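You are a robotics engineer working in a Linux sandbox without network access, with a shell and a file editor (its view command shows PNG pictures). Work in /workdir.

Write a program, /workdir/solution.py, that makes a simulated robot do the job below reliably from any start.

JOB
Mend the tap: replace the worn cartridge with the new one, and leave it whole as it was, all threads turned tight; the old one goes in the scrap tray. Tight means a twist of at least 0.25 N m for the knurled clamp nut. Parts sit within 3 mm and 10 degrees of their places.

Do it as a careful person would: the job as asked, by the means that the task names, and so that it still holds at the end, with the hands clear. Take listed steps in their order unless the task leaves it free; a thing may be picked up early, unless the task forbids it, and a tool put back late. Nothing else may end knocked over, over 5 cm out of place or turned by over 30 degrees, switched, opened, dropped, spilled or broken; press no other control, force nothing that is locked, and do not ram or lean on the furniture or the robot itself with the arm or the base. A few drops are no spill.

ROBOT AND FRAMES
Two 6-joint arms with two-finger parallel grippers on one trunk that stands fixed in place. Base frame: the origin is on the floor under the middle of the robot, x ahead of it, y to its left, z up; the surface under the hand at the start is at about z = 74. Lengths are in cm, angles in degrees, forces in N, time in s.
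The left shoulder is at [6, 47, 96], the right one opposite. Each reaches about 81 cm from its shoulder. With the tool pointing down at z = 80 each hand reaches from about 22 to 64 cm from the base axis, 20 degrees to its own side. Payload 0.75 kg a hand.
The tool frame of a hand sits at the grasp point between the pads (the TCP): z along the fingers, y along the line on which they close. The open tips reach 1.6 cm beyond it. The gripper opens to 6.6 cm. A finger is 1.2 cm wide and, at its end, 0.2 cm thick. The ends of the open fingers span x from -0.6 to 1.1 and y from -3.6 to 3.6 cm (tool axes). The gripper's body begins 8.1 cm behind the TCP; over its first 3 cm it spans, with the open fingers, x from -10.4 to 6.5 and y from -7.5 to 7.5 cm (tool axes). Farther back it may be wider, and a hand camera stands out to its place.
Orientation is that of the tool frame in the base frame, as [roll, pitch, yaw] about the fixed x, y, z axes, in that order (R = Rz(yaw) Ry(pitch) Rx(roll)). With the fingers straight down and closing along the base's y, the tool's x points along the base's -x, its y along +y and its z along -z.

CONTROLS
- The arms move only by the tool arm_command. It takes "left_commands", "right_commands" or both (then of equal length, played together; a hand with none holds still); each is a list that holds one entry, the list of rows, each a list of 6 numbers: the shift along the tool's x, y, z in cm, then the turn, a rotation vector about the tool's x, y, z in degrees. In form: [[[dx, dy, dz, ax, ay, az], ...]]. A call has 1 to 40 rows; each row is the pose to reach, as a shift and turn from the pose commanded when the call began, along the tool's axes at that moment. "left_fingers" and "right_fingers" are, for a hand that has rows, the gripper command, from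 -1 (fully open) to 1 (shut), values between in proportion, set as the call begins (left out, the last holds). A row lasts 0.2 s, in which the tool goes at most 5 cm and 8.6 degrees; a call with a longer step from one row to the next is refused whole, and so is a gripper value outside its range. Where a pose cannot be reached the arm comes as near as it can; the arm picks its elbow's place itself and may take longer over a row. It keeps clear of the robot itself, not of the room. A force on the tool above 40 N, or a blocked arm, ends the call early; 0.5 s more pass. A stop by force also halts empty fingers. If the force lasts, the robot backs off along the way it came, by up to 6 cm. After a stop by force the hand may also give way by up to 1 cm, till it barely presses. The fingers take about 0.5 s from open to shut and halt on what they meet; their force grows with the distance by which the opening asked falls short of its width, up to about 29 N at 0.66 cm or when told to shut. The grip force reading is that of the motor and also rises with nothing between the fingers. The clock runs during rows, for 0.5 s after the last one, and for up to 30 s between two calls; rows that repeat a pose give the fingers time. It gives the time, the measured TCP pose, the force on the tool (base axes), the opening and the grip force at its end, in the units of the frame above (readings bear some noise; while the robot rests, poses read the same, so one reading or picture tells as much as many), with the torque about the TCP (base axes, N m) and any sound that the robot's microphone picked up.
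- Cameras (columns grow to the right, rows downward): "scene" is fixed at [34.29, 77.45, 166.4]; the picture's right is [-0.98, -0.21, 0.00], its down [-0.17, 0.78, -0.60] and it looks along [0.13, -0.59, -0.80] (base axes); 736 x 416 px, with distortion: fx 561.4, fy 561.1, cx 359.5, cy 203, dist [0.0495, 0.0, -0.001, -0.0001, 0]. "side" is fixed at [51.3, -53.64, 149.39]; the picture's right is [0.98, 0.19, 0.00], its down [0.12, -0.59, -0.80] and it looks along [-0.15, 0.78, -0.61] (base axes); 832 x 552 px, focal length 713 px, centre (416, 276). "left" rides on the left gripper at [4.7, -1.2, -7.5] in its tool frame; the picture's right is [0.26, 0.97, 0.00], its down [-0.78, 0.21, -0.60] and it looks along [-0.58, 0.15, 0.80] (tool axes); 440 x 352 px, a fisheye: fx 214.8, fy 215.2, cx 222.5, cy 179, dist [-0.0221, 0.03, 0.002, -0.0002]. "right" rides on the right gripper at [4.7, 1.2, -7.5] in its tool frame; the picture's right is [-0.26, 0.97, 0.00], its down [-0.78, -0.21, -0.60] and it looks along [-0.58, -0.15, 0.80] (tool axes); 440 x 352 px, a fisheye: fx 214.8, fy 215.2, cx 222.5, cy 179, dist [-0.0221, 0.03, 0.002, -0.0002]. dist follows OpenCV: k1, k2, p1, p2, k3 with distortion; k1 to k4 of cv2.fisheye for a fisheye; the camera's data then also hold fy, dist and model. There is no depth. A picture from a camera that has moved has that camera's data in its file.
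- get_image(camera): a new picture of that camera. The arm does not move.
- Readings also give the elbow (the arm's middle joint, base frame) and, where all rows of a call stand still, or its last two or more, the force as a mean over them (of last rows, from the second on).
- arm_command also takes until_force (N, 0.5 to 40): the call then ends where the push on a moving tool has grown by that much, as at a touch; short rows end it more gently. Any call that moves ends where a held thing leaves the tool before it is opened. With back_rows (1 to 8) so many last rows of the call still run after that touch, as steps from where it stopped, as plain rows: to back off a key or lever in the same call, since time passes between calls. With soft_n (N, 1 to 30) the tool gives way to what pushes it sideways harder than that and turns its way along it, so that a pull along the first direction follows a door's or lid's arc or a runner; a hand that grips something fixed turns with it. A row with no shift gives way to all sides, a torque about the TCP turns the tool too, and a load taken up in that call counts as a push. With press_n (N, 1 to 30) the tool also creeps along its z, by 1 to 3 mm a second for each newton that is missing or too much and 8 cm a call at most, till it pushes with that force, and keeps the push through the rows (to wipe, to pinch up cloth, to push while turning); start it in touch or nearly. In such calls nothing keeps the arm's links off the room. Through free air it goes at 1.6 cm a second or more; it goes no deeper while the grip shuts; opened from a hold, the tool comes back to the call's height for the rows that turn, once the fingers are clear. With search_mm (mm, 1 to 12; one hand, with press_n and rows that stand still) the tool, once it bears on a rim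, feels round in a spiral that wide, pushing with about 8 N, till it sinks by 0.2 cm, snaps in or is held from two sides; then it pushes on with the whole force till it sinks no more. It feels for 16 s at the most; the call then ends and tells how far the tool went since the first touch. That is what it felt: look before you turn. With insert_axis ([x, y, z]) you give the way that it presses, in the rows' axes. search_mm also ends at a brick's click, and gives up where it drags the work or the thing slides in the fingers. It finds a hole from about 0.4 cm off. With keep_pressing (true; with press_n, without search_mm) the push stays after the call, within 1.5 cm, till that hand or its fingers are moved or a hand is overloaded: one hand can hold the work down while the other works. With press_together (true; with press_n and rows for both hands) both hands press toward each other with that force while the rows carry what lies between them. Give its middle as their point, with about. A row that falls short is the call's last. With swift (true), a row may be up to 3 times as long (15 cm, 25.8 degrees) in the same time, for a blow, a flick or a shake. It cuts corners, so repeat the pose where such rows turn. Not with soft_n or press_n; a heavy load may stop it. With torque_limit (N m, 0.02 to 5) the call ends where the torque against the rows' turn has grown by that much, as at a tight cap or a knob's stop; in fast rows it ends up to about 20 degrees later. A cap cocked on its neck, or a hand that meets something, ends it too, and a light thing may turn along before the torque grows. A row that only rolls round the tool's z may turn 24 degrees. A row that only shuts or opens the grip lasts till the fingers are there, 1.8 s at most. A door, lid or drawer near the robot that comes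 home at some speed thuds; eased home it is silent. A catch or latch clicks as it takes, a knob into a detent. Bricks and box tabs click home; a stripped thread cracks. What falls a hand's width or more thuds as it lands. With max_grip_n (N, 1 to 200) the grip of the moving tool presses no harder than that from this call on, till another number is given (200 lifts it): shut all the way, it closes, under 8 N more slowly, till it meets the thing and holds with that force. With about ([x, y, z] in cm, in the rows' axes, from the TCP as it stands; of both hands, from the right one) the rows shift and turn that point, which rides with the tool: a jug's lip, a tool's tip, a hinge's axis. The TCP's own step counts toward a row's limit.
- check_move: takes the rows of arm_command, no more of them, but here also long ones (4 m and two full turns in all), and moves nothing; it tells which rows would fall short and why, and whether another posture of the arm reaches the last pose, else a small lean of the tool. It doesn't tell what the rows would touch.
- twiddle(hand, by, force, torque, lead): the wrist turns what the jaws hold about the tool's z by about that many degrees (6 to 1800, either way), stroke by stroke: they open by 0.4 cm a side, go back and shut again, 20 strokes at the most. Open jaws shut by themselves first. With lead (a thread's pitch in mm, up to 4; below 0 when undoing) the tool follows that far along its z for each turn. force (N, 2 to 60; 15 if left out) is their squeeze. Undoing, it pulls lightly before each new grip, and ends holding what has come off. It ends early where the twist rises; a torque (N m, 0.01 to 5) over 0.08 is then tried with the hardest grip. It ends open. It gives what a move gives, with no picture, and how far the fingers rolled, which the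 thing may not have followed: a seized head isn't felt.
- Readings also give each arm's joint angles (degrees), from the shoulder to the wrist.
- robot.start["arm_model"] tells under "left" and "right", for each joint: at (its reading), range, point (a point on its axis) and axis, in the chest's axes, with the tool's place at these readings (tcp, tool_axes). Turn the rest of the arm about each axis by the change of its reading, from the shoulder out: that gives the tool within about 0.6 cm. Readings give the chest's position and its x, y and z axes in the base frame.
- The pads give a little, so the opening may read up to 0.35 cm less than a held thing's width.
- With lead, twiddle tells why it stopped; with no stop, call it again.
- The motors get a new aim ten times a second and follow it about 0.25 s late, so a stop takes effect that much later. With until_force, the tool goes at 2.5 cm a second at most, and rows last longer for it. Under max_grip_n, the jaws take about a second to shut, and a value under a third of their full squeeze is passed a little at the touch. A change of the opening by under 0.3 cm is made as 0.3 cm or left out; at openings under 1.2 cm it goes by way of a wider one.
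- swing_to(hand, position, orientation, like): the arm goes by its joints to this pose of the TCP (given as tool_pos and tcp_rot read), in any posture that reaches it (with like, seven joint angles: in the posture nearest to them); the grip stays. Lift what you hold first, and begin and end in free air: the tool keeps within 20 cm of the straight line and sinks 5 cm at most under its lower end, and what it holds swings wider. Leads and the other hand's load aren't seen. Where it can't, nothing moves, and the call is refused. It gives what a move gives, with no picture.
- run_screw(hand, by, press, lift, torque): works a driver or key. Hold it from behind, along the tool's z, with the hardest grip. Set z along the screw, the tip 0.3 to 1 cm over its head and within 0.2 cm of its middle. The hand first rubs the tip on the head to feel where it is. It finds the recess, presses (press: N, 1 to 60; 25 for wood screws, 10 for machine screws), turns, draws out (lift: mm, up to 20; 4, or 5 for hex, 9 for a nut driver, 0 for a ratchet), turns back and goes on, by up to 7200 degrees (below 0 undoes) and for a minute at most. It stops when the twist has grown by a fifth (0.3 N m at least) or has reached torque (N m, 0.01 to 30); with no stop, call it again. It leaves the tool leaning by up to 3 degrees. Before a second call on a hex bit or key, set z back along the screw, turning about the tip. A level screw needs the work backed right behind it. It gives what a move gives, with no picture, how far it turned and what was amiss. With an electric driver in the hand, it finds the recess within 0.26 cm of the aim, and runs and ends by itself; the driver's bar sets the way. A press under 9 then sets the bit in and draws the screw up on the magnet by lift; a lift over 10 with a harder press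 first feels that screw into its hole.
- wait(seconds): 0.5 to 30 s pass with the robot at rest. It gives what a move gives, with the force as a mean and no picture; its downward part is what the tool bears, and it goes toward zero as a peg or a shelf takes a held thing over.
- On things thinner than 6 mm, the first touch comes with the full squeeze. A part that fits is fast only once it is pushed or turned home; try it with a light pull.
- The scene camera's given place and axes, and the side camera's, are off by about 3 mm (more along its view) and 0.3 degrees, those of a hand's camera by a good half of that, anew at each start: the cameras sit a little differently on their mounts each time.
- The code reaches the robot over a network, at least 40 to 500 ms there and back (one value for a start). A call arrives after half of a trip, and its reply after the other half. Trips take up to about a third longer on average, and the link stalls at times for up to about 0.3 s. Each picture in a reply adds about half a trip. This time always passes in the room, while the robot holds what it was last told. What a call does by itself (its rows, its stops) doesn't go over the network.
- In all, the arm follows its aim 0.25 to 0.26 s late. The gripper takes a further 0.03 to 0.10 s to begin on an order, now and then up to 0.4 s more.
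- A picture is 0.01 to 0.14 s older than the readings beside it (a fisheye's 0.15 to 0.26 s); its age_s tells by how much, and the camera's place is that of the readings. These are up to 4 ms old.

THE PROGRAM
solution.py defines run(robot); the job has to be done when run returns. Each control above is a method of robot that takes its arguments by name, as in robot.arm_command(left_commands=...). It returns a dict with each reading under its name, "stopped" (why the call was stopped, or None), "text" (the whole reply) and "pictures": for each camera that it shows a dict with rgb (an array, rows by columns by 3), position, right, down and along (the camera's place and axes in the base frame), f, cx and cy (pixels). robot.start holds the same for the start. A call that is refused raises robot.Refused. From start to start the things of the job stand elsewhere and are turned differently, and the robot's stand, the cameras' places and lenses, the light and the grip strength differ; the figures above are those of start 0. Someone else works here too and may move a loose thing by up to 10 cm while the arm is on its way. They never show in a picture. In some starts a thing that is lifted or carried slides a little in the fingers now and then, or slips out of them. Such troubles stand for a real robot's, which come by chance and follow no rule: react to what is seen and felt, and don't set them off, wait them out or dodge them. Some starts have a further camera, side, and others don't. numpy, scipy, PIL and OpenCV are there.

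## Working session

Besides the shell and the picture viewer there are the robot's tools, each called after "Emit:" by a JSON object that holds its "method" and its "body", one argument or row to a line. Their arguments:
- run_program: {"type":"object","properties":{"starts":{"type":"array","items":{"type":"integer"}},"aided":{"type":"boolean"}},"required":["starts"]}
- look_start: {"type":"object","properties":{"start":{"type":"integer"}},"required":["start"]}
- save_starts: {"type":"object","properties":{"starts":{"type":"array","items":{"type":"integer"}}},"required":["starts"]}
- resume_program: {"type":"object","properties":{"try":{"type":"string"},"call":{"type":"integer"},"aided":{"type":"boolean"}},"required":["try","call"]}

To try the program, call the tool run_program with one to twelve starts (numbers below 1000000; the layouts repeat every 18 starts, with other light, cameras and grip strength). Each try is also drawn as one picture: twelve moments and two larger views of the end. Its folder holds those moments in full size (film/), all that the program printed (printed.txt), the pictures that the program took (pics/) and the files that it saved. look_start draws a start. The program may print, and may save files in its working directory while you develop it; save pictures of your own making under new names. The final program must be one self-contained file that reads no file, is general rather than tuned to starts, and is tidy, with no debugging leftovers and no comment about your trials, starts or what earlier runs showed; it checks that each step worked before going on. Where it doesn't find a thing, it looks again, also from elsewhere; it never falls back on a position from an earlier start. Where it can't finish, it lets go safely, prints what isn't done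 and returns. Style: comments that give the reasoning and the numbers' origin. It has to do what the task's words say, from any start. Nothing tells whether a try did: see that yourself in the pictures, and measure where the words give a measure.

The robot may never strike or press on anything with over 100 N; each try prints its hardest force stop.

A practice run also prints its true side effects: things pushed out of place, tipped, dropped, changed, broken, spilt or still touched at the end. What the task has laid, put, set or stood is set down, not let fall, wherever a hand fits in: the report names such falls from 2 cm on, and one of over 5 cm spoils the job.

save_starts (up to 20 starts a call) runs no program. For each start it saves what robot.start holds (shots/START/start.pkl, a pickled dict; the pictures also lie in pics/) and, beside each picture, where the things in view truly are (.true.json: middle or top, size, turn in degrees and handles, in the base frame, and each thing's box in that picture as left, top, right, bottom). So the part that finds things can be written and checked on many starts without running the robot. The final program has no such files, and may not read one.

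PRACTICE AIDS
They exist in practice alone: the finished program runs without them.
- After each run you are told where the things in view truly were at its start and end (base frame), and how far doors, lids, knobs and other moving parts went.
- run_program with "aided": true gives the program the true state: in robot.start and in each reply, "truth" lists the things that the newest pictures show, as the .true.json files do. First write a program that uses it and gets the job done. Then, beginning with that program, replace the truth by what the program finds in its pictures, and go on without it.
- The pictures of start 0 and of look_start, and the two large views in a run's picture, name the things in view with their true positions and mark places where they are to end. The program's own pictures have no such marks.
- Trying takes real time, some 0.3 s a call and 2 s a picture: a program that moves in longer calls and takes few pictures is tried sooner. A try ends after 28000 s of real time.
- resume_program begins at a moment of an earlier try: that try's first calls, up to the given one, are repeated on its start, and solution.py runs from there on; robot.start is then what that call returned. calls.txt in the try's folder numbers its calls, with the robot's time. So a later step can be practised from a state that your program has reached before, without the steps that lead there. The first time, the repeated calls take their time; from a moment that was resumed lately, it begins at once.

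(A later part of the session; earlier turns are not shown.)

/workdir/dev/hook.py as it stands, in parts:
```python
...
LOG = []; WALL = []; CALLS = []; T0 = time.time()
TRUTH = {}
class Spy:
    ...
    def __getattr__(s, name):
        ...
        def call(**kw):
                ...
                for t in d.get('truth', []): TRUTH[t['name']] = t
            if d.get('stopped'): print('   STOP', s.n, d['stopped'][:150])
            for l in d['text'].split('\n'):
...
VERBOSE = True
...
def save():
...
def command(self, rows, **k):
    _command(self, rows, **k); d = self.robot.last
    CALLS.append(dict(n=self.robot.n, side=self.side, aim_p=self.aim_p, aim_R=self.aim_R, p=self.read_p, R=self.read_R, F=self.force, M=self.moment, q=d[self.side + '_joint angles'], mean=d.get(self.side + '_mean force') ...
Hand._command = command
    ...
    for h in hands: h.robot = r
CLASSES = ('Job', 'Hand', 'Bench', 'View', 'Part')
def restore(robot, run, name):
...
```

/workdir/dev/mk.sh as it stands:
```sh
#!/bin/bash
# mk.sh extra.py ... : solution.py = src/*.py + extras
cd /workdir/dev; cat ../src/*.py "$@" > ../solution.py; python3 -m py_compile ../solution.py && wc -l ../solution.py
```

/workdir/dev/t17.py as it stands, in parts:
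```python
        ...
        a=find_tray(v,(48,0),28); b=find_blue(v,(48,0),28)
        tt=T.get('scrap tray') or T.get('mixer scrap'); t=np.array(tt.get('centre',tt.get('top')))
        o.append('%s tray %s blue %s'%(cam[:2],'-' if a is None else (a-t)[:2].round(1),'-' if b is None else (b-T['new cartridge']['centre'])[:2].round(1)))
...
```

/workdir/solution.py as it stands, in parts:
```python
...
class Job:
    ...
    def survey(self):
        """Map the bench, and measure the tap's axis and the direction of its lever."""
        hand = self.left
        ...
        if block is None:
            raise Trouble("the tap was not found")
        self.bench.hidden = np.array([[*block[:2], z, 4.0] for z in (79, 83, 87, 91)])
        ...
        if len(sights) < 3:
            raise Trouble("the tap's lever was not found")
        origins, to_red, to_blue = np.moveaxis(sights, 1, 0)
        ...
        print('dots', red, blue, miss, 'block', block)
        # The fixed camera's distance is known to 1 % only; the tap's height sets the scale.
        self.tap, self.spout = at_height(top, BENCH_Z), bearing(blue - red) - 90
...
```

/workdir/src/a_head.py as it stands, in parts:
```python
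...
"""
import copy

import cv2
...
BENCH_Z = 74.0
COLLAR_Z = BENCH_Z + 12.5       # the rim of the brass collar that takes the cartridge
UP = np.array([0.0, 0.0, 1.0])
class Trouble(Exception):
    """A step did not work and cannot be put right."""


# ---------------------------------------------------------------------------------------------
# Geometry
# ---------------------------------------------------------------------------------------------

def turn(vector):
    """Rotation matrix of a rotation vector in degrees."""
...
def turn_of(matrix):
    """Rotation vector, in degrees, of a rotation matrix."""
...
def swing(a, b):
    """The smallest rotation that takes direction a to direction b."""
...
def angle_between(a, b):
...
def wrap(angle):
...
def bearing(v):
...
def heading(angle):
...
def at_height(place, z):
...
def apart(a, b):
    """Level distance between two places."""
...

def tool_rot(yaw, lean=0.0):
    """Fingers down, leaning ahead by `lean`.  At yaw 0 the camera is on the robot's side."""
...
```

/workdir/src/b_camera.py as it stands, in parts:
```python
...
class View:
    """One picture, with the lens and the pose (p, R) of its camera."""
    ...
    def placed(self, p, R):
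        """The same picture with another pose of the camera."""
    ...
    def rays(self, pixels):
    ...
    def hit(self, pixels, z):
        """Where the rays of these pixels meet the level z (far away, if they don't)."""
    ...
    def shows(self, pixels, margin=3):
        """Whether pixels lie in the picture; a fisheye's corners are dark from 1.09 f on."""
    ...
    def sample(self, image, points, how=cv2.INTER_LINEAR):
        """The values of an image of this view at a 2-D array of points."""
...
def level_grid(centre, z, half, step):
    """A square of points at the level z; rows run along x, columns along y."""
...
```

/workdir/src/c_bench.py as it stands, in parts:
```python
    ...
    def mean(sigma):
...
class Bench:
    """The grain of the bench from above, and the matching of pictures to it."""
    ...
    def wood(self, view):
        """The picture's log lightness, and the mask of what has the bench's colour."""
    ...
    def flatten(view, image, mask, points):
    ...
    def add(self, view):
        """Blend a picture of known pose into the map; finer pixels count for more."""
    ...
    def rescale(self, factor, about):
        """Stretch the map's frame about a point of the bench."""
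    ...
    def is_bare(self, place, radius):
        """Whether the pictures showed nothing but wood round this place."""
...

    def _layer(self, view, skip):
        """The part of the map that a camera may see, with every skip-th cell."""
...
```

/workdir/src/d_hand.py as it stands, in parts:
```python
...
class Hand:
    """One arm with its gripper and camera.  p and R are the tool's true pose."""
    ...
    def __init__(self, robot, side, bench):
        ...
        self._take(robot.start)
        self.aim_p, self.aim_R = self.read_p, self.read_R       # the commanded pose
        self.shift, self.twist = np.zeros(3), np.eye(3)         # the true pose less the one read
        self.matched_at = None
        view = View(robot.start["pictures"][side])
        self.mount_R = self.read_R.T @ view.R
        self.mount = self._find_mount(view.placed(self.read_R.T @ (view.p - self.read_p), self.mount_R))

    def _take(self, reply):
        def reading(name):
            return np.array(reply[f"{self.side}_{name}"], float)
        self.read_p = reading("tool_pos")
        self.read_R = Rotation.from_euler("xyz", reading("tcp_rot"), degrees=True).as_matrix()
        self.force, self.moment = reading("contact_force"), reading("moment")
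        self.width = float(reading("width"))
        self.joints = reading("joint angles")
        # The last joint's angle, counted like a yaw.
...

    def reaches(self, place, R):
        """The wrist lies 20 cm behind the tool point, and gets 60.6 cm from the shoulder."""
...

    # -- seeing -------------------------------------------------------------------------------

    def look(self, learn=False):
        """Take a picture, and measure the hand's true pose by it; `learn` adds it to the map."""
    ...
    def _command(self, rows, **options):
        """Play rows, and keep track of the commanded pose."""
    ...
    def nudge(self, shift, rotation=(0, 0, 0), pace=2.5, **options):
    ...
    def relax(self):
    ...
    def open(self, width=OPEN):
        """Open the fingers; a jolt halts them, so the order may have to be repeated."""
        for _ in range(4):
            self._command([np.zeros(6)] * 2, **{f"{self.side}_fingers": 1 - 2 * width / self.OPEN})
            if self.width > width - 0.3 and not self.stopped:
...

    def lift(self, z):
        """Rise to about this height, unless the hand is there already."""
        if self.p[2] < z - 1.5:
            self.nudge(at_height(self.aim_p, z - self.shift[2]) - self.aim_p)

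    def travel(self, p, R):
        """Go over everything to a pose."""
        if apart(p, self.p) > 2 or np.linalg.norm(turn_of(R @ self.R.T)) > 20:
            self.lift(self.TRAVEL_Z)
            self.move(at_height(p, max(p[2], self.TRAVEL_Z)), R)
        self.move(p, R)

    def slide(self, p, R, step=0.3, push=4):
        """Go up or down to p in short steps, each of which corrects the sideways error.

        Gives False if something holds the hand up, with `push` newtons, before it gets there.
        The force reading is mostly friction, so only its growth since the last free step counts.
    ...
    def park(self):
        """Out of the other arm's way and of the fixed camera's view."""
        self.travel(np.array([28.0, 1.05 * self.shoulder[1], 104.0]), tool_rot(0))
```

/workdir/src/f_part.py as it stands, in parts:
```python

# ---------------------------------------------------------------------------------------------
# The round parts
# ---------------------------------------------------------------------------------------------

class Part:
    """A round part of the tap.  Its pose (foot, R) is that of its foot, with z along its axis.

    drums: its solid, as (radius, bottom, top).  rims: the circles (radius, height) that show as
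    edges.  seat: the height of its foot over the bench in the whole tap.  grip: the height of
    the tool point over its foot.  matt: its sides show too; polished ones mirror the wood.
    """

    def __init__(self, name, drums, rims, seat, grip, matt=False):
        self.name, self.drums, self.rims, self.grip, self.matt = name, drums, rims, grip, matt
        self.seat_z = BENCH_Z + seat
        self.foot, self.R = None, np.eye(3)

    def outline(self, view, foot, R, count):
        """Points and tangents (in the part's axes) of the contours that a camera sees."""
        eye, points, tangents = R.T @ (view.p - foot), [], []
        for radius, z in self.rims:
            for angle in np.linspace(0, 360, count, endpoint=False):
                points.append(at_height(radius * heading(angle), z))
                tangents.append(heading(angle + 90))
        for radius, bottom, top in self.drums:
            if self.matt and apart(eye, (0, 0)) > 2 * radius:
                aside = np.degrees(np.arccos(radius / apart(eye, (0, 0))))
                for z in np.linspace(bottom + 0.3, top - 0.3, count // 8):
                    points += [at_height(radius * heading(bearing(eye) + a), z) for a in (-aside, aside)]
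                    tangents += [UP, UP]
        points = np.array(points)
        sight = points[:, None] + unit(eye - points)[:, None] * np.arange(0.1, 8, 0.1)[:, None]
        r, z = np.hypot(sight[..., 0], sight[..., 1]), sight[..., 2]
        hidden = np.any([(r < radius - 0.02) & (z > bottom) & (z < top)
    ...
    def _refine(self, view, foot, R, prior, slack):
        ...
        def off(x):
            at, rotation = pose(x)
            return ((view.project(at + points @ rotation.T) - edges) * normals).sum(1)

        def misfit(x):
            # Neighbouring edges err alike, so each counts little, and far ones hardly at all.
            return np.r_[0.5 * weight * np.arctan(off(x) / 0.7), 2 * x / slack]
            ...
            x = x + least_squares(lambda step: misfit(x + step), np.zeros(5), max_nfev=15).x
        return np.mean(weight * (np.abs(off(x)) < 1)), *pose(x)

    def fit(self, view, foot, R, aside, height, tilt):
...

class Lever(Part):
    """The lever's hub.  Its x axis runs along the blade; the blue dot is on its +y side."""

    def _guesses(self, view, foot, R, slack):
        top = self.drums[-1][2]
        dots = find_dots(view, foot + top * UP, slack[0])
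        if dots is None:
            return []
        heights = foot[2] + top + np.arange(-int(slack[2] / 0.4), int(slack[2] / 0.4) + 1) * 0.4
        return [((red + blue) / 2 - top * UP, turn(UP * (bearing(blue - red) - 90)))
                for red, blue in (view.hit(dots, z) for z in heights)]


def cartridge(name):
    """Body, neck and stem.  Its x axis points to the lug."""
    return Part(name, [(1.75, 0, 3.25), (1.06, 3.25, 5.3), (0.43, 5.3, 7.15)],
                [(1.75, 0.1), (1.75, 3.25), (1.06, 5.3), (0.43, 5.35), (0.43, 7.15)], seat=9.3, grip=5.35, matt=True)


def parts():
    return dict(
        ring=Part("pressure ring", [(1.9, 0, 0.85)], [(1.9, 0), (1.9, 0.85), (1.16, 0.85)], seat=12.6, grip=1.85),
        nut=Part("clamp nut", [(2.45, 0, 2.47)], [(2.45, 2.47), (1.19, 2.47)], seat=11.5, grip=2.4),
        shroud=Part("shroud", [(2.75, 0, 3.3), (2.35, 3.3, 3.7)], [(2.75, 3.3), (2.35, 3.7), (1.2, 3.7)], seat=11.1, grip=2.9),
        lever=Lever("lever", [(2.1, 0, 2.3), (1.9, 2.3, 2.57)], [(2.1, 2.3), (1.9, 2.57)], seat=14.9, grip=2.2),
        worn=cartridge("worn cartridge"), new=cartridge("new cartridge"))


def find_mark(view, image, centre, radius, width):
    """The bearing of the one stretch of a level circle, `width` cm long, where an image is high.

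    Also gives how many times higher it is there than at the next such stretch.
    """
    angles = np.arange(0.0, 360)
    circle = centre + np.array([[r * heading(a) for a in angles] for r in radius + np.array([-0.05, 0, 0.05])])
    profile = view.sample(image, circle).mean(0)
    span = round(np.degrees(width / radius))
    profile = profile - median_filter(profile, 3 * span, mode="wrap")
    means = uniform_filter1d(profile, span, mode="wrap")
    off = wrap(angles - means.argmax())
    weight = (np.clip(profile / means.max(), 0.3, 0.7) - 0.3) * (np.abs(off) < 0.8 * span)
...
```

View /workdir/v/a.png

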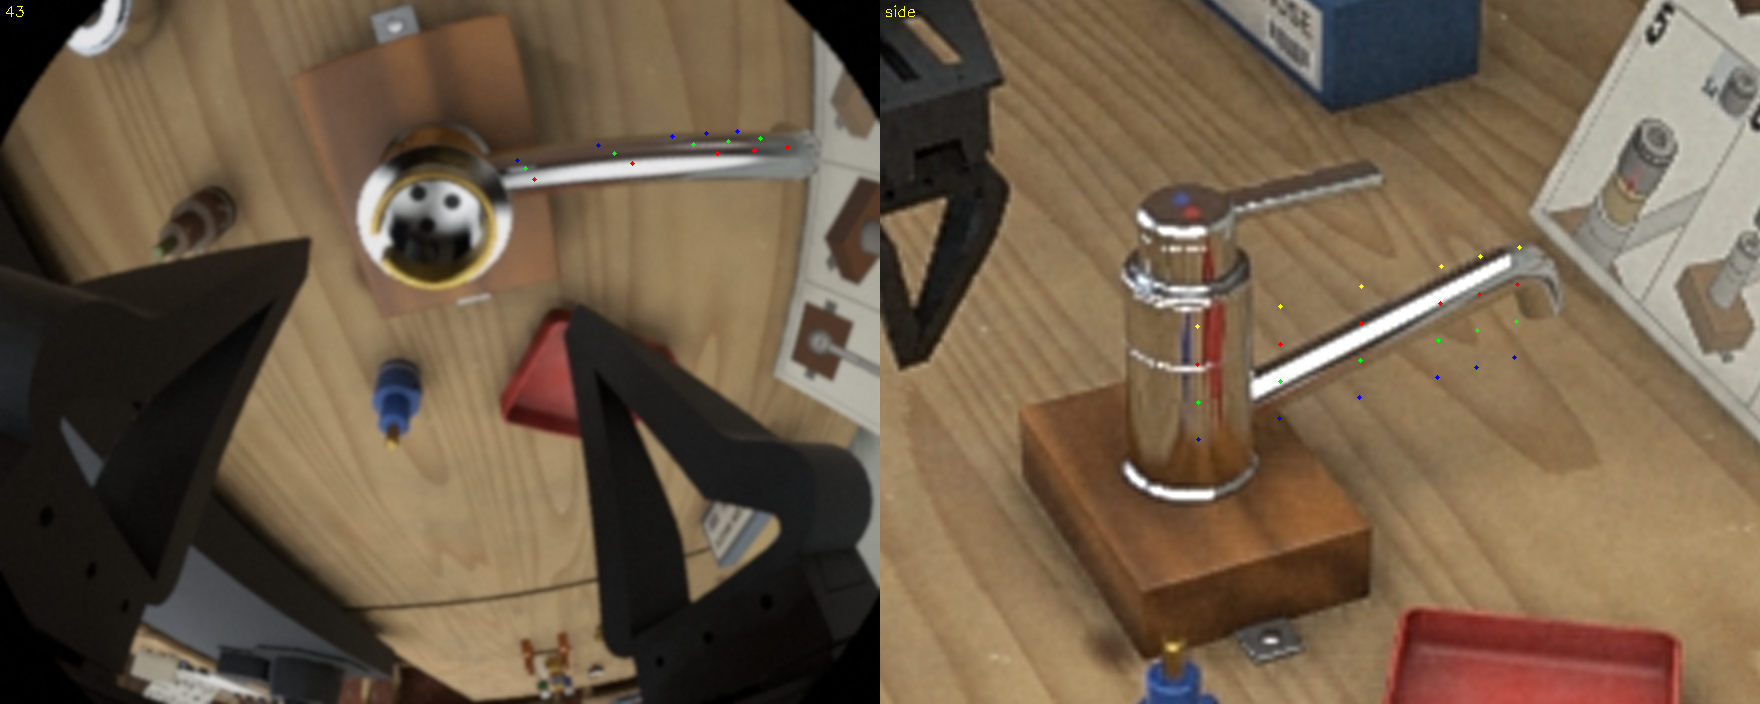

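```bash
cd /workdir; cp -r src dev/src_v1; python3 - <<'E'
s=open('src/a_head.py').read()
s=s.replace('''    """A step did not work and cannot be put right."""
''','''    """A step did not work and cannot be put right."""


class Mishap(Trouble):
    """A part slipped or would not go in; the step may be tried again."""
''')
s=s.replace('''def tool_rot(yaw''','''def upright(R):
    """The orientation with its z axis set vertical."""
    return swing(R[:, 2], UP) @ R


def tool_rot(yaw''')
open('src/a_head.py','w').write(s)

s=open('src/d_hand.py').read()
s=s.replace('''        self.matched_at = None
        view =''','''        self.matched_at, self.score = None, 0.0
        self.part, self.grasp, self.lean = None, None, 0        # what it holds, and how
        self.home = np.array([28.0, 1.05 * self.shoulder[1], 104.0])
        view =''')
i=s.index('    def reaches(self'); j=s.index('    # -- seeing')
s=s[:i]+'''    def reaches(self, p, R):
        """The wrist lies 20 cm behind the tool point, and gets 60.6 cm from the shoulder."""
        return np.linalg.norm(p - 20 * R[:, 2] - self.shoulder) < 59.5

    def overhead(self, place, R):
        """The point at travelling height over a place, or the nearest that the arm reaches."""
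        p = at_height(place, max(place[2], self.TRAVEL_Z))
        while not self.reaches(p, R) and apart(p, self.shoulder) > 30:
            p = p - 0.25 * heading(self.azimuth(p))
        return p

    # -- holding ------------------------------------------------------------------------------

    def hold(self, part):
        """Note the part's pose in the tool's frame."""
        self.part, self.grasp = part, (self.R.T @ (part.foot - self.p), self.R.T @ part.R)

    def load(self):
        """The pose of the held part, if it still sits in the fingers as last noted."""
        return self.p + self.R @ self.grasp[0], self.R @ self.grasp[1]

    def carrying_to(self, foot, yaw):
        """The tool's pose, at about this yaw, that has the held part upright with its foot here."""
        R = tool_rot(yaw, self.lean)
        R = swing(R @ self.grasp[1][:, 2], UP) @ R
        return foot - R @ self.grasp[0], R

'''+s[j:]
s=s.replace('''            self.aim_p, self.aim_R = self.read_p, self.read_R

    def anchor(self):
        """In free air, make the commanded pose known again: pressing moves it unseen."""
''','''            self.aim_p, self.aim_R = self.read_p, self.read_R
        if self.part and (self.width < self.part.width - 0.5 or "left the tool" in str(self.stopped)):
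            raise Mishap(f"the {self.part.name} slipped")

    def press(self, force, seconds, way=-UP, **options):
        """Creep straight down (or up) till the hand pushes with this force; then stop pushing."""
        try:
            self._command([np.zeros(6)] * round(seconds / 0.2), press_n=force,
                          insert_axis=(self.aim_R.T @ way).tolist(), **options)
        finally:
            self.anchor()

    def anchor(self):
        """Make the measured pose the commanded one, which pressing has moved by an unknown way."""
''')
s=s.replace('''        """Open the fingers; a jolt halts them, so the order may have to be repeated."""
''','''        """Open the fingers; a jolt halts them, so the order may have to be repeated."""
        self.part = None
''')
i=s.index('    def lift(self'); j=s.index('    def slide(self')
s=s[:i]+'''    def lift(self, z):
        """Rise to about this height; friction holds a rising hand 1.5 cm under its command."""
        for _ in range(3):
            if self.p[2] < z - 1:
                self.nudge(UP * max(z + 1 - self.shift[2] - self.aim_p[2], z - self.p[2]))

    def travel(self, p, R):
        """Go over everything to a pose."""
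        if apart(p, self.p) > 2.5 or np.linalg.norm(turn_of(R @ self.R.T)) > 20:
            if self.p[2] < self.TRAVEL_Z - 2:
                self.move(self.overhead(at_height(self.p, self.TRAVEL_Z + 1), self.R), self.R)
            self.move(self.overhead(p, R), R)
        if np.linalg.norm(p - self.shift - self.aim_p) > 0.5:
            self.move(p, R)

'''+s[j:]
s=s.replace('''        self.travel(np.array([28.0, 1.05 * self.shoulder[1], 104.0]), tool_rot(0))''','''        if np.linalg.norm(self.p - self.home) > 5:
            self.travel(self.home, tool_rot(0))''')
open('src/d_hand.py','w').write(s)

s=open('src/f_part.py').read()
i=s.index('class Part:'); j=s.index('    def outline(')
s=s[:i]+'''class Part:
    """A round part of the tap.  Its pose (foot, R) is that of its foot, with z along its axis."""

    name = ""
    drums = rims = ()   # its solid, as (radius, bottom, top), and its edges, as (radius, height)
    matt = False        # whether its sides show too; polished ones mirror the wood
    face = None         # a circle (radius, height) on which it shows its tint (red, yellow)
    tint = None
    seat_z = None       # the height of its foot in the whole tap
    entry = None        # how far over its seat it can first catch on something
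    sunk = None         # how far over its seat it is past that, and stops at worst in its fit
    tight_fit = False
    grip = None         # the height of the tool point over its foot
    width = None        # the fingers' opening on it
    squeeze = 200       # newtons; 200 is all that the gripper has
    spans = (0,)        # the points along its x axis that need room on the bench
    aim = None          # the bearing that its x axis has in the tap, where that matters

    def __init__(self):
        self.foot, self.R = None, np.eye(3)

    def on_tap(self):
        return self.foot[2] > BENCH_Z + 8

    def grasp_point(self, foot, R):
        """The tool point that has the pads' middle (0.25, 0, 0.8 in the tool) on its axis."""
        return foot + (self.grip - 0.8) * UP - R @ [0.25, 0, 0.8]

'''+s[j:]
s=s.replace('''        return np.mean(weight * (np.abs(off(x)) < 1)), *pose(x)
''','''        at, rotation = pose(x)
        face = np.array([[at_height(self.face[0] * heading(a), self.face[1]) for a in range(0, 360, 15)]])
        tint = np.median(view.sample(view.tint(), at + face @ rotation.T)[0], axis=0)
        return np.mean(weight * (np.abs(off(x)) < 1)) * (apart(tint, self.tint) < 0.35), at, rotation
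''')
i=s.index('class Lever(Part):'); j=s.index('def find_mark(')
s=s[:i]+'''class Lever(Part):
    """Its x axis runs along the blade; the blue dot is on its +y side."""

    name = "lever"
    drums, rims = [(2.1, 0, 2.3), (1.9, 2.3, 2.57)], [(2.1, 2.3), (1.9, 2.57)]
    face, tint = (1.4, 2.57), GREY
    seat_z, entry, sunk, tight_fit = BENCH_Z + 14.9, 1.7, 1.1, True
    grip, width = 2.1, 4.06
    spans = (0, 7)

    def _guesses(self, view, foot, R, slack):
        top = self.drums[-1][2]
        dots = find_dots(view, foot + top * UP, slack[0])
        if dots is None:
            return []
        heights = foot[2] + top + np.arange(-int(slack[2] / 0.4), int(slack[2] / 0.4) + 1) * 0.4
        return [((red + blue) / 2 - top * UP, turn(UP * (bearing(blue - red) - 90)))
                for red, blue in (view.hit(dots, z) for z in heights)]


class Shroud(Part):
    name = "shroud"
    drums, rims = [(2.75, 0, 3.3), (2.35, 3.3, 3.7)], [(2.75, 3.3), (2.35, 3.7), (1.2, 3.7)]
    face, tint = (1.8, 3.7), GREY
    seat_z, entry, sunk, tight_fit = BENCH_Z + 11.1, 2.9, 1.5, True
    grip, width = 2.5, 5.39


class Nut(Part):
    name = "clamp nut"
    drums, rims = [(2.45, 0, 2.47)], [(2.45, 2.47), (1.19, 2.47)]
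    face, tint = (1.8, 2.47), (0.02, 0.49)
    seat_z, entry, sunk = BENCH_Z + 11.5, 2.0, 0.85
    grip, width = 2.2, 4.86
    PITCH, THREAD = 0.15, 0.6       # cm a turn, and cm from tight to free


class Ring(Part):
    name = "pressure ring"
    drums, rims = [(1.9, 0, 0.85)], [(1.9, 0), (1.9, 0.85), (1.16, 0.85)]
    face, tint = (1.5, 0.85), GREY
    seat_z, entry, sunk = BENCH_Z + 12.6, 2.5, 0.35
    grip, width, squeeze = 1.85, 3.68, 15


class WornCartridge(Part):
    """Body, neck and stem; it is held by the neck.  Its x axis points to the lug."""

    name = "worn cartridge"
    drums, matt = [(1.75, 0, 3.25), (1.06, 3.25, 5.3), (0.43, 5.3, 7.15)], True
    rims = [(1.75, 0.1), (1.75, 3.25), (1.06, 5.3), (0.43, 5.35), (0.43, 7.15)]
    face, tint = (0.75, 5.3), (-0.03, -0.13)
    seat_z, entry, sunk, tight_fit = BENCH_Z + 9.3, 3.2, 2.0, True
    grip, width = 5.35, 2.06


class NewCartridge(WornCartridge):
    name = "new cartridge"
    tint = (-0.62, -0.82)
    lug_read_at = None              # where it stood when the lug's direction was read


class Collar(Part):
    """The brass sleeve on the tap's body that takes the cartridge; it has the notch."""

    drums, rims = [(2.05, 0, 1.39)], [(2.08, 1.4), (1.82, 1.4)]
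    face, tint = (1.95, 1.4), (0.02, 0.4)
    seat_z, grip = COLLAR_Z - 1.4, 1.4


'''+s[j:]
s=s.replace('''# ---------------------------------------------------------------------------------------------

class Part:''','''# ---------------------------------------------------------------------------------------------

GREY = (-0.19, -0.27)


class Part:''')
open('src/f_part.py','w').write(s)
E
cat > src/h_job.py <<'E'


# ---------------------------------------------------------------------------------------------
# The job
# ---------------------------------------------------------------------------------------------

class Job:
    HOVER = 6.0         # cm over a grasp: the fingertips clear every part, and the camera sees it
    SEEN = 0.5          # the share of a part's contours that counts as seeing it
    MOVED = 11.0        # cm: somebody may move a loose thing by 10

    def __init__(self, robot):
        self.robot, self.bench = robot, Bench()
        self.left, self.right = Hand(robot, "left", self.bench), Hand(robot, "right", self.bench)
        self.scene = View(robot.start["pictures"]["scene"])
        self.lever, self.shroud, self.nut, self.ring = Lever(), Shroud(), Nut(), Ring()
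        self.worn, self.new = WornCartridge(), NewCartridge()
        self.parts = [self.lever, self.shroud, self.nut, self.ring, self.worn, self.new]
        self.tap = self.tray = None
        self.taken = []     # places on the bench that turned out not to be bare

    # -- finding things -----------------------------------------------------------------------

    def overview(self):
        """A new picture of the fixed camera, in the map's frame, with the arms out of the way."""
        for hand in (self.right, self.left):
            hand.park()
        picture = self.robot.get_image(camera="scene")["pictures"]["scene"]
        return View(picture).placed(self.scene.p, self.scene.R)

    def survey(self):
        """Map the bench, and measure the tap's axis and the direction of its lever."""
        hand, views = self.left, [self.overview(), self.scene]
        block = next((b for b in map(find_block, views) if b is not None), None)
        if block is None:
            raise Trouble("the tap was not found")
        self.bench.hidden = np.array([[*block[:2], z, 4.0] for z in (79, 83, 87, 91)])
        for view in views:
            self.bench.add(view)
        top, sights = at_height(block, LEVER_TOP), []
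        for yaw, z in ((0, 97), (0, 95), (90, 95), (-90, 95), (-170, 95)):
            hand.travel(at_height(top, z), tool_rot(yaw))
            view = hand.look(learn=True)
            dots = find_dots(view, top, 4 if z > 95 else 1)
            if dots is not None and hand.score > 0.6:
                top = view.hit(dots, LEVER_TOP).mean(0)
                sights.append((view.p, *view.rays(dots)))
        if len(sights) < 3:
            raise Trouble("the tap's lever was not found")
        origins, to_red, to_blue = np.moveaxis(sights, 1, 0)
        red, blue = meet(origins, to_red)[0], meet(origins, to_blue)[0]
        top = (red + blue) / 2
        self.tap, self.lever.aim = at_height(top, BENCH_Z), bearing(blue - red) - 90
        # The fixed camera's distance is known to 1 % only; the tap's height sets the scale.
        self.bench.hidden = np.array([[*top[:2], z, 3.5] for z in (79, 83, 87, 91)])
        self.bench.rescale((LEVER_TOP - BENCH_Z) / (top[2] - BENCH_Z), self.tap)
        self.scene, hand.matched_at = self.bench.views[0], None
        for part in self.parts[:5]:
            part.foot = at_height(self.tap, part.seat_z)
        self.lever.R = turn(UP * self.lever.aim)
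        self.tray = self.scan(find_tray, self.scene, "scrap tray")
        self.new.foot = self.scan(find_blue, self.scene, self.new.name)

    def lookouts(self, centre):
        """Pictures from travelling height, round a place; each with the middle of what it shows."""
        for offset in ((0, 0), (-12, 0), (0, -14), (0, 14), (12, 0), (-12, -14), (-12, 14), (12, -14), (12, 14)):
            place = at_height(centre[:2] + offset, Hand.TRAVEL_Z)
            hand = min((self.left, self.right), key=lambda h: apart(h.shoulder, place) + 8 * (h is self.right))
            R = tool_rot(hand.azimuth(place))
            place = hand.overhead(at_height((max(place[0], 28), place[1]), 0), R)
            self.use(hand).travel(place, R)
            yield hand.look(), at_height(place + 4 * heading(hand.azimuth(place)), BENCH_Z)

    def scan(self, finder, view, name):
        """Find a coloured thing in the fixed camera's picture, or else with the hands' cameras."""
        middle = np.array([48.0, 0.0, BENCH_Z])
        views = itertools.chain([view], (seen for seen, _ in self.lookouts(middle)))
        for place in (finder(view, middle, 32) for view in views):
            if place is not None:
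                return place
        raise Trouble(f"the {name} was not found")

    def stands(self, view, part, near, reach, floor=0.0):
        """Whether a picture shows the part standing near a place; if so, its pose is noted."""
        seen, foot, R = part.fit(view, at_height(near, BENCH_Z + floor), upright(part.R), reach, 0.15, 1.5)
        if seen > self.SEEN:
            part.foot, part.R = foot, upright(R)
        return seen > self.SEEN

    def sits(self, view, part):
        """Whether a picture shows the part on the tap; if so, its pose is noted."""
        seen, foot, R = part.fit(view, at_height(self.tap, part.foot[2]), upright(part.R), 0.2, 1.2, 2)
        if seen > self.SEEN:
            part.foot, part.R = foot, upright(R)
        return seen > self.SEEN

    def seek(self, part):
        """Find a part that is not where it was."""
        for view, middle in self.lookouts(part.foot):
            if self.stands(view, part, middle, self.MOVED):
                return
        raise Trouble(f"the {part.name} was not found")

    def look_down_on(self, place, z):
        """A picture with the left camera, which is 4.8 cm off the tool's axis, over a place."""
        hand = self.use(self.left)
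        for wrist in (0, 90, 160):
            R = tool_rot(hand.azimuth(place) + wrist)
            p = at_height(place - 0.85 * R @ hand.mount, z)
            if hand.reaches(p, R):
                break
        hand.travel(p, R)
        return hand.look()

    def read_notch(self):
        """Measure the empty seat: the collar's middle, and the gap in its brass rim."""
        for z in (92, 94, 91):
            view = self.look_down_on(self.tap, z)
            seen, foot, _ = Collar().fit(view, at_height(self.tap, Collar.seat_z), np.eye(3), 0.4, 0.2, 1)
            notch, clarity = find_mark(view, foot + 1.4 * UP, 1.95, 0.9)
            if seen > self.SEEN and clarity > 3:
                self.tap, self.new.aim = at_height(foot, BENCH_Z), notch
                return
        raise Trouble("the notch for the cartridge's lug was not found")

    def read_lug(self):
        """Measure the direction of the new cartridge's lug, which stands out seen from above."""
        new = self.new
        for _ in range(4):
            view = self.look_down_on(new.foot, BENCH_Z + 9.5)
            if not (self.stands(view, new, new.foot, 1.5) or self.stands(view, new, new.foot, self.MOVED)):
                self.seek(new)
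            elif apart(view.p, new.foot) < 1.8:
                lug, clarity = find_mark(view, new.foot + 3.2 * UP, 1.92, 0.75)
                if clarity > 3:
                    new.R, new.lug_read_at = turn(UP * lug), new.foot
                    return
        raise Trouble("the new cartridge's lug was not found")

    # -- choosing hands and places ------------------------------------------------------------

    def use(self, hand):
        """Get the other arm out of this one's way."""
        (self.right if hand is self.left else self.left).park()
        return hand

    def serves(self, hand, lean, part, place):
        """Whether a hand that leans so far reaches a part here, clear of what stands round it."""
        R = tool_rot(hand.azimuth(place), lean)
        p = part.grasp_point(at_height(place, BENCH_Z), R)
        # The collar's rim, the spout (rising to 12.3 cm at 16 from the axis), a cartridge's top.
        points = [at_height(self.tap + 2.75 * heading(a), COLLAR_Z) for a in range(0, 360, 45)]
        points += [self.tap + d * heading(self.lever.aim) + (7.5 + 0.3 * d) * UP for d in range(4, 19, 2)]
        points += [other.foot + 7.3 * UP for other in (self.worn, self.new) if other is not part]
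        q = (np.array(points) - p) @ R
        gaps = np.maximum(0, np.c_[np.abs(q[:, 0] + 1.95) - 8.45, np.abs(q[:, 1]) - 7.5, q[:, 2] + 8.1])
        return hand.reaches(p + self.HOVER * UP, R) and np.linalg.norm(gaps, axis=1).min() > 0.8

    def way(self, part, *places):
        """The hand and the lean that serve all these places: the left, upright, if it can."""
        for hand, lean in ((self.left, 0), (self.left, 15), (self.right, 0), (self.right, 15), (self.left, 25),
                           (self.right, 25), (self.left, 33), (self.right, 33), (self.left, 42), (self.right, 42)):
            if all(self.serves(hand, lean, part, place) for place in places):
                return hand, lean
        raise Trouble(f"the {part.name} is, or has to go, out of reach")

    def free_spot(self, part, near, *ways):
        """The nearest bare place on the bench that the left hand, upright, and these ways serve."""
        others = [other.foot + span * other.R[:, 0] for other in self.parts if other is not part
                  for span in other.spans if not other.on_tap()] + self.taken
        places = [np.array([x, y, BENCH_Z]) for x in range(28, 60, 2) for y in range(-12, 64, 2)]
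        for place in sorted(places, key=lambda place: apart(place, near)):
            points = [place + span * heading(0) for span in part.spans]
            # The gripper's body stands out by 12.8 cm, the tap's by 2.75.
            if (apart(place, self.tap) > 16 and apart(place, self.left.shoulder) < 54
                    and apart(place, self.tray) > 12
                    and all(apart(point, other) > 9.5 for point in points for other in others)
                    and all(self.serves(*way, part, place) for way in ((self.left, 0), *ways))
                    and all(self.bench.is_bare(point, 5) for point in points)):
                return place
        raise Trouble(f"there is no room for the {part.name}")

    # -- taking and putting down --------------------------------------------------------------

    def grip(self, hand, part, R, lean=0):
        """Come down on a part from just over it, and shut the fingers."""
        p = part.grasp_point(part.foot, R)
        hand.move(p + 2.2 * UP, R)
        if not hand.slide(p, R, step=0.8) and hand.p[2] > p[2] + 0.4:
            hand.relax()
            raise Mishap(f"something was in the way to the {part.name}")
        hand.relax()
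        hand.shut(part.squeeze)
        if abs(hand.width - part.width) > 0.3:
            raise Mishap(f"the {part.name} was not gripped")
        # Closing brings the part to the middle between the fingers.
        part.foot = part.foot - hand.R[:, 1] * (hand.R[:, 1] @ (part.foot + part.grip * UP - hand.p))
        hand.lean = lean
        hand.hold(part)

    def draw_off(self, part):
        """Pull the held part up off the tap.  The hand gives way sideways, or the part would jam."""
        hand = self.left
        for _ in range(4):
            hand.press(30, 2.0, way=UP, soft_n=3)
            if hand.load()[0][2] > part.seat_z + part.entry + 0.3:
                return True
        return False

    def approach_on_tap(self, part):
        """Bring the open hand over a part on the tap, and see that it is there."""
        hand, R = self.use(self.left), tool_rot(self.lever.aim)
        for height in (4.0, 6.0):
            hand.travel(part.grasp_point(part.foot, R) + height * UP, R)
            if self.sits(hand.look(), part):
                return R
        raise Trouble(f"the {part.name} is not on the tap")

    def take_off(self, part):
        """Take a part off the tap, and keep it in the left hand."""
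        R = self.approach_on_tap(part)
        if part is self.nut:
            return self.unscrew()
        part.foot = at_height(self.tap, part.seat_z if part.foot[2] < part.seat_z + 0.45 else part.foot[2])
        self.grip(self.left, part, R)
        if not self.draw_off(part):
            raise Mishap(f"the {part.name} does not come off")

    def grip_for(self, part, *places):
        """The hand, lean and yaw for picking a part up to take it to these places."""
        hand, lean = self.way(part, part.foot, *places)
        azimuth = hand.azimuth(part.foot)
        if (hand, lean) != (self.left, 0) or part.aim is None:
            return hand, lean, azimuth
        if part is self.new and (part.lug_read_at is None or apart(part.lug_read_at, part.foot) > 0.8):
            self.read_lug()
        # As the hand will stand at the tap, so far as the wrist turns (175 degrees either way).
        yaw = bearing(part.R[:, 0]) - part.aim + self.lever.aim
        return hand, lean, azimuth + np.clip(wrap(yaw - azimuth), -165, 165)

    def pick_up(self, part, *places):
        """Pick a part up from the bench.  It is looked at first, for it may have been moved."""
        for _ in range(6):
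            hand, lean, yaw = self.grip_for(part, *places)
            R, was = tool_rot(yaw, lean), (part.foot, part.R)
            self.use(hand).travel(part.grasp_point(part.foot, R) + self.HOVER * UP, R)
            view = hand.look()
            if not (self.stands(view, part, part.foot, 2) or self.stands(view, part, part.foot, self.MOVED)):
                self.seek(part)
            elif (apart(part.foot, was[0]) < (0.8 if part is self.new and lean == 0 else 2)
                  and angle_between(part.R[:, 0], was[1][:, 0]) < 8):
                self.grip(hand, part, R, lean)
                hand.lift(hand.p[2] + 4)
                return hand
        raise Trouble(f"the {part.name} could not be picked up")

    def carry(self, hand, foot, yaw):
        """Bring the held part upright to a place, and look how it sits in the fingers there."""
        part = hand.part
        hand.travel(*hand.carrying_to(foot, yaw))
        view = hand.look()
        seen, part.foot, part.R = part.fit(view, *hand.load(), 0.8, 1.0, 5)
        if seen < self.SEEN - 0.1:
            part.foot, part.R = hand.load()
        hand.hold(part)
        return view

    def set_down(self, hand, place, yaw, floor=0.0):
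        """Lower the held part till it bears, let go, and see that it stands."""
        part = hand.part
        hand.move(*hand.carrying_to(at_height(place, BENCH_Z + floor + 1.8), yaw))
        for _ in range(3):
            z = hand.p[2]
            hand.press(3, 1.8)
            if hand.load()[0][2] < BENCH_Z + floor + 0.25 or hand.p[2] > z - 0.1:
                break
        part.foot, part.R = hand.load()
        if part.foot[2] > BENCH_Z + floor + 1.0:
            self.taken.append(place)
            raise Mishap(f"something was in the way of the {part.name}")
        hand.open()
        hand.lift(hand.p[2] + self.HOVER)
        if not self.stands(hand.look(), part, part.foot, 2, floor):
            raise Mishap(f"the {part.name} does not stand where it was put")

    def stand_aside(self, hand, near, *ways):
        """Stand the held part on a bare place of the bench."""
        part = hand.part
        for _ in range(4):
            place = self.free_spot(part, near, (hand, hand.lean), *ways)
            yaw = hand.azimuth(place) if len(part.spans) == 1 else -bearing(tool_rot(0) @ hand.grasp[1][:, 0])
            # From 3 cm beyond it, the camera sees the place past the held part.
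            view = self.carry(hand, hand.overhead(place + 3 * heading(yaw), tool_rot(yaw, hand.lean))
                              - part.grip * UP, yaw)
            if self.bench.shows_bare(view, place, 3):
                return self.set_down(hand, place, yaw)
            self.taken.append(place)
        raise Trouble(f"there is no room for the {part.name}")

    def put_on(self, part):
        """Lower the held part onto the tap and push it home, feeling for the way in if it catches."""
        hand = self.left

        def pose(over_seat):
            yaw = self.lever.aim if part.aim is None else part.aim - bearing(tool_rot(0) @ hand.grasp[1][:, 0])
            return hand.carrying_to(at_height(self.tap, part.seat_z + over_seat), yaw), yaw

        def over_seat():
            return hand.load()[0][2] - part.seat_z
        self.carry(hand, at_height(self.tap, part.seat_z + part.entry + 2.5), pose(0)[1])
        for above in (1.6, 0.9, 0.4):
            hand.correct(*pose(part.entry + above)[0])
        hand.press(4, 0.8 + part.entry / 1.6)
        if over_seat() > part.sunk:
            hand.press(7, 0.4, search_mm=4)
        if over_seat() > part.sunk:
            raise Mishap(f"the {part.name} did not find its way in")
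        # Push fits take up to 25 N.  A push that is not straight jams, so the hand gives way sideways.
        for force in (15, 28, 30, 30) if part.tight_fit else ():
            before = over_seat()
            hand.press(force, 2.4, soft_n=3)
            if over_seat() < 0.2 and over_seat() > before - 0.1:
                break
        if part.tight_fit and over_seat() > 0.4:
            raise Mishap(f"the {part.name} does not go home")
        part.foot, part.R = hand.load()
        hand.open()

    def check_seat(self, part, most):
        """Back off, and see that the part sits at most so far over its seat, the right way round."""
        hand = self.left
        hand.lift(hand.p[2] + 4.5)
        if not (self.sits(hand.look(), part) and part.foot[2] < part.seat_z + most
                and (part is not self.lever or abs(wrap(bearing(part.R[:, 0]) - part.aim)) < 7)):
            raise Mishap(f"the {part.name} does not sit right")

    # -- the nut ------------------------------------------------------------------------------

    def reach_round_nut(self, wrist):
        """Bring the open fingers round the nut, on its axis, with the wrist at one end of its range."""
        hand, nut = self.left, self.nut
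        p = at_height(self.tap, nut.foot[2] + nut.grip)
        hand.roll(wrist - hand.wrist)
        hand.look()
        R = tool_rot(hand.azimuth(self.tap) + wrist)
        hand.move(p + 2 * UP, R)
        hand.slide(p, R, step=0.7)
        hand.relax()

    def unscrew(self):
        """Turn the nut in strokes of 320 degrees till it lifts off."""
        hand, nut = self.left, self.nut
        rise = nut.PITCH * 320 / 360
        strokes = max(1, int(np.ceil((nut.seat_z + nut.THREAD - min(nut.foot[2], nut.seat_z + 0.1)) / rise)))
        self.reach_round_nut(-160)
        for stroke in range(1, 10):
            hand.shut()
            if abs(hand.width - nut.width) > 0.3:
                raise Mishap("the clamp nut was not gripped")
            hand.roll(320, rise)
            if stroke >= strokes + 1:
                nut.foot = at_height(self.tap, nut.seat_z + nut.THREAD)
                hand.lean = 0
                hand.hold(nut)
                hand.press(8, 1.6, way=UP, soft_n=3)
                if hand.load()[0][2] > nut.seat_z + nut.THREAD + 0.6 and self.draw_off(nut):
                    return
            hand.open()
            hand.roll(-160 - hand.wrist)
        raise Trouble("the clamp nut does not come off")

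    def screw_on(self):
        """Run the nut down with a light grip, which slips at the end; then tighten it by degrees."""
        hand, nut, turned = self.left, self.nut, 0.0
        self.reach_round_nut(160)
        for _ in range(9):
            hand.shut(15)
            start = hand.wrist
            hand.roll(-160 - start, -nut.PITCH * 320 / 360, pace=15, torque_limit=0.2)
            turned += start - hand.wrist
            met = hand.stopped
            if met and hand.wrist > -130:
                hand.relax()
                if self.tighten():
                    break
            hand.open()
            hand.roll(160 - hand.wrist)
        else:
            raise Mishap("the clamp nut does not get tight")
        hand.relax()
        hand.open()

    def tighten(self):
        """Add to the twist till it reads 0.5 N m: the 0.25 asked, the wrist's friction and a margin."""
        hand, start = self.left, self.left.wrist
        hand.shut()
        for _ in range(20):
            if hand.moment[2] > 0.5:
                return True
            if hand.wrist < start - 25:
                break
            # The wrist's twist grows by 0.17 N m for each degree that its command leads.
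            hand.roll(-np.clip((0.6 - hand.moment[2]) / 0.17, 1, 3))
        return False

    # -- the steps ----------------------------------------------------------------------------

    def recover(self, part):
        """After a mishap, get the part to stand on the bench or sit on the tap, and know where."""
        for hand in (self.left, self.right):
            if hand.part and hand.width > 1:
                if apart(hand.p, self.tap) < 2:
                    self.draw_off(part)
                self.stand_aside(hand, self.tap + [-8, 18, 0])
            elif np.linalg.norm(hand.p - hand.home) > 5:
                if hand.part:
                    part.foot = hand.load()[0]
                hand.open()
                hand.lift(hand.p[2] + 4)
                if apart(part.foot, self.tap) < 2 and part.on_tap():
                    part.foot = at_height(self.tap, part.seat_z + 0.7)
                else:
                    part.foot = at_height(part.foot, BENCH_Z)

    def persist(self, step, part):
        """Do a step; after a mishap, begin it again from where the part has got to."""
        for _ in range(4):
            try:
                return step(part)
            except Mishap as mishap:
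                print(f"{mishap}; trying again")
                self.recover(part)
        raise Trouble(f"the {part.name} could not be handled")

    def remove(self, part):
        if part.on_tap():
            self.take_off(part)
            self.stand_aside(self.left, self.tap + [-8, 18, 0])

    def scrap(self, worn):
        """Take the worn cartridge to the tray, changing the grip on the way if the tray is far."""
        hand = self.left if worn.on_tap() else None
        if hand:
            self.take_off(worn)
        for _ in range(6):
            hand = hand or self.pick_up(worn, self.tray)
            if not self.serves(hand, hand.lean, worn, self.tray):
                self.stand_aside(hand, (self.tap + self.tray) / 2, self.way(worn, self.tray))
                hand = None
                continue
            yaw = hand.azimuth(self.tray)
            view = self.carry(hand, at_height(self.tray, BENCH_Z + self.HOVER), yaw)
            tray, was = find_tray(view, self.tray, self.MOVED), self.tray
            self.tray = self.scan(find_tray, self.overview(), "scrap tray") if tray is None else tray
            if tray is not None and apart(tray, was) < 2.5:
                return self.set_down(hand, tray, yaw, floor=0.4)
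        raise Trouble("the worn cartridge did not get to the tray")

    def fit(self, part):
        """Put a part on the tap; one that the left hand cannot take upright is brought nearer first."""
        if part.on_tap():
            self.remove(part)
        hand = self.pick_up(part)
        while (hand, hand.lean) != (self.left, 0):
            self.stand_aside(hand, (self.tap + part.foot) / 2)
            hand = self.pick_up(part)
        self.put_on(part)
        if part is self.nut:
            self.check_seat(part, part.sunk)
            self.screw_on()
        self.check_seat(part, 0.5 if part is self.new else 0.3)

    def steps(self):
        """The job, as (what is still to do, how)."""
        yield "finding the tap", self.survey
        for part in (self.lever, self.shroud, self.nut, self.ring):
            yield f"taking off the {part.name}", functools.partial(self.persist, self.remove, part)
        yield "scrapping the worn cartridge", functools.partial(self.persist, self.scrap, self.worn)
        yield "finding the notch", self.read_notch
        for part in (self.new, self.ring, self.nut, self.shroud, self.lever):
            yield f"fitting the {part.name}", functools.partial(self.persist, self.fit, part)

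    def leave(self):
        """Put down what a hand still holds, and get the hands clear."""
        for hand in (self.left, self.right):
            if hand.part:
                with contextlib.suppress(Trouble, self.robot.Refused):
                    self.recover(hand.part)
            with contextlib.suppress(Trouble, self.robot.Refused):
                if hand.width < hand.OPEN - 0.3:
                    hand.open()
                hand.park()


def run(robot):
    job = Job(robot)
    steps = list(job.steps())
    for done, (_, step) in enumerate(steps):
        try:
            step()
        except (Trouble, robot.Refused) as trouble:
            print(f"Stopped: {trouble}.  Not done: {', '.join(name for name, _ in steps[done:])}.")
            break
    else:
        print("The tap is mended, and the worn cartridge is in the scrap tray.")
    job.leave()
E
python3 - <<'E'
s=open('/workdir/src/a_head.py').read()
s=s.replace('import copy\n','import contextlib\nimport copy\nimport functools\nimport itertools\n')
open('/workdir/src/a_head.py','w').write(s)
s=open('/workdir/src/f_part.py').read()
s=s.replace('''def find_mark(view, image, centre, radius, width):
    """The bearing of the one stretch of a level circle, `width` cm long, where an image is high.

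    Also gives how many times higher it is there than at the next such stretch.
    """''','''def find_mark(view, centre, radius, width):
    """The bearing of the bluest stretch, `width` cm long, of a level circle.

    That is the blue lug against the wood, or the notch in the brass collar.  Also gives how many
    times more it stands out than any other stretch.
    """
    image = view.rgb[..., 2].astype(np.float32) - view.rgb[..., 0]''')
open('/workdir/src/f_part.py','w').write(s)
s=open('/workdir/src/c_bench.py').read()
s=s.replace('''    def _layer(self''','''    def shows_bare(self, view, place, radius):
        """Whether a picture shows wood at most of the square round this place."""
        return self.flatten(view, *self.wood(view), level_grid(place, BENCH_Z, radius, 0.25))[1].mean() > 0.6

    def _layer(self''')
open('/workdir/src/c_bench.py','w').write(s)
E
cd dev; cat > hook2.py <<'E'


# tracing of the job's steps
KEY={'pressure ring':'pressure ring','clamp nut':'knurled clamp nut','shroud':'chrome shroud','lever':'tap lever','worn cartridge':'worn cartridge','new cartridge':'new cartridge'}
TAG=['']; VERBOSE=False; JOB=[]
def tstr(name):
    t=TRUTH.get(KEY.get(name,name))
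    return '' if t is None else 'T %s y%d t%d z%.1f'%(t['centre'][:2],t['yaw'],t['tilt'],t['foot_top_z'][0])
def trace(cls,name):
    f=getattr(cls,name)
    def g(self,*a,**k):
        old=TAG[0]; p=[x.name for x in a if isinstance(x,Part)] or [x.part.name for x in a if isinstance(x,Hand) and x.part]
        TAG[0]=name+' '+(p[0].split(' ')[0] if p else ''); r=self.robot
        print('>',name,*p,'n',r.n,'t %.0f'%r.last['time_s'],'wall %.0f'%(time.time()-T0),flush=True)
        try: return f(self,*a,**k)
        finally: TAG[0]=old
    setattr(cls,name,g)
for _n in ('survey','take_off','pick_up','stand_aside','set_down','put_on','check_seat','screw_on','read_notch','read_lug','seek','recover','leave','scrap'): trace(Job,_n)
def look2(self,*a,**k):
    v=look(self,*a,tag=TAG[0],**k)
    if self.score<.8: print('      look',len(LOG)-1,self.side,'score %.2f'%self.score,self.shift,turn_of(self.twist))
    return v
Hand.look=look2
_fit=Part.fit
def fit(self,view,foot,R,aside,height,tilt):
    q,f,Q=_fit(self,view,foot,R,aside,height,tilt)
    print('    fit',len(LOG)-1,self.name[:8],'q %.2f'%q,f,'d',f-foot,'tilt %.1f yaw %.1f'%(angle_between(Q[:,2],UP),bearing(Q[:,0])),tstr(self.name))
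    if LOG: LOG[-1].setdefault('fits',[]).append((type(self).__name__,foot,R,aside,height,tilt,q,f,Q))
    return q,f,Q
Part.fit=fit
_mark=find_mark
def find_mark(*a):
    r=_mark(*a); print('    mark %.1f clarity %.1f'%r); return r
_tray=find_tray
def find_tray(*a):
    r=_tray(*a); print('    tray',r,tstr('scrap tray')); return r
_press=Hand.press
def press(self,force,seconds,way=-UP,**k):
    p0=self.p; t0=self.robot.last['time_s']
    try: _press(self,force,seconds,way,**k)
    finally:
        c=CALLS[-1]; print('    press',force,'up' if way[2]>0 else '',k or '','%.0fs'%(self.robot.last['time_s']-t0),'d',c['p']+self.shift-p0,'F',c['F'],'| anchored d',self.read_p-c['p'],'F',self.force,'foot',self.load()[0] if self.part else '','w',self.width)
Hand.press=press
_grip=Job.grip
def grip(self,hand,part,R,lean=0):
    n=self.robot.n
    try: _grip(self,hand,part,R,lean)
    finally: print('    grip',hand.side,lean,'calls',self.robot.n-n,'w',hand.width,'j6 %.0f'%hand.wrist,'held',hand.grasp[0] if hand.part else None,'F',hand.force)
Job.grip=grip
_roll=Hand.roll
def roll(self,angle,*a,**k):
    w=self.wrist; _roll(self,angle,*a,**k)
    if self.width<6 and TAG[0].startswith(('screw','take_off clamp')): print('    roll %.1f -> %.1f'%(angle,self.wrist-w),'Mz',self.moment[2],'p',self.p,'F',self.force,'w',self.width)
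Hand.roll=roll
_run=run
_Job=Job
def run(robot):
    try: _run(Spy(robot))
    finally: save()
E
sed -i "s/if d.get('stopped'): print('   STOP', s.n, d\['stopped'\]\[:150\])/if d.get('stopped'): print('   STOP', s.n, d['stopped'].split('; the commanded')[0][:130])/" hook.py
python3 - <<'E'
s=open('/workdir/dev/hook.py').read()
s=s.replace('''    _command(self, rows, **k); d = self.robot.last
    CALLS.append(''','''    try: _command(self, rows, **k)
    finally: d = self.robot.last; CALLS.append(''')
s=s.replace("CLASSES = ('Job', 'Hand', 'Bench', 'View', 'Part')","CLASSES = ('Job', 'Hand', 'Bench', 'View', 'Lever', 'Shroud', 'Nut', 'Ring', 'WornCartridge', 'NewCartridge')")
open('/workdir/dev/hook.py','w').write(s)
E
cat > e15.py <<'E'
def run(robot):
  robot=Spy(robot)
  try:
    J=restore(robot,'011','apart')
    J.lever,J.shroud,J.nut,J.ring,J.worn,J.new=J.parts=[Lever(),Shroud(),Nut(),Ring(),WornCartridge(),NewCartridge()]
    J.taken=[]; J.lever.aim=J.spout
    for h in (J.left,J.right): h.part=None; h.lean=0; h.home=np.array([28.0, 1.05 * h.shoulder[1], 104.0])
    for p,f in zip(J.parts,[(44,36.8),(33.85,36.95),(31.85,47.7),(41.72,47.95),(34.2,21.6),(42.3,5)]): p.foot=at_height(f,74)
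    J.tray=find_tray(J.scene,(48,0),32)
    J.read_notch(); print(J.tap)
    J.fit(J.new)
    J.take_off(J.new); J.stand_aside(J.left,np.array([36,8,74.]))
    J.scrap(J.worn)
  finally: save()
E
./mk.sh hook.py hook2.py e15.py
```

```text
1607 ../solution.py
```

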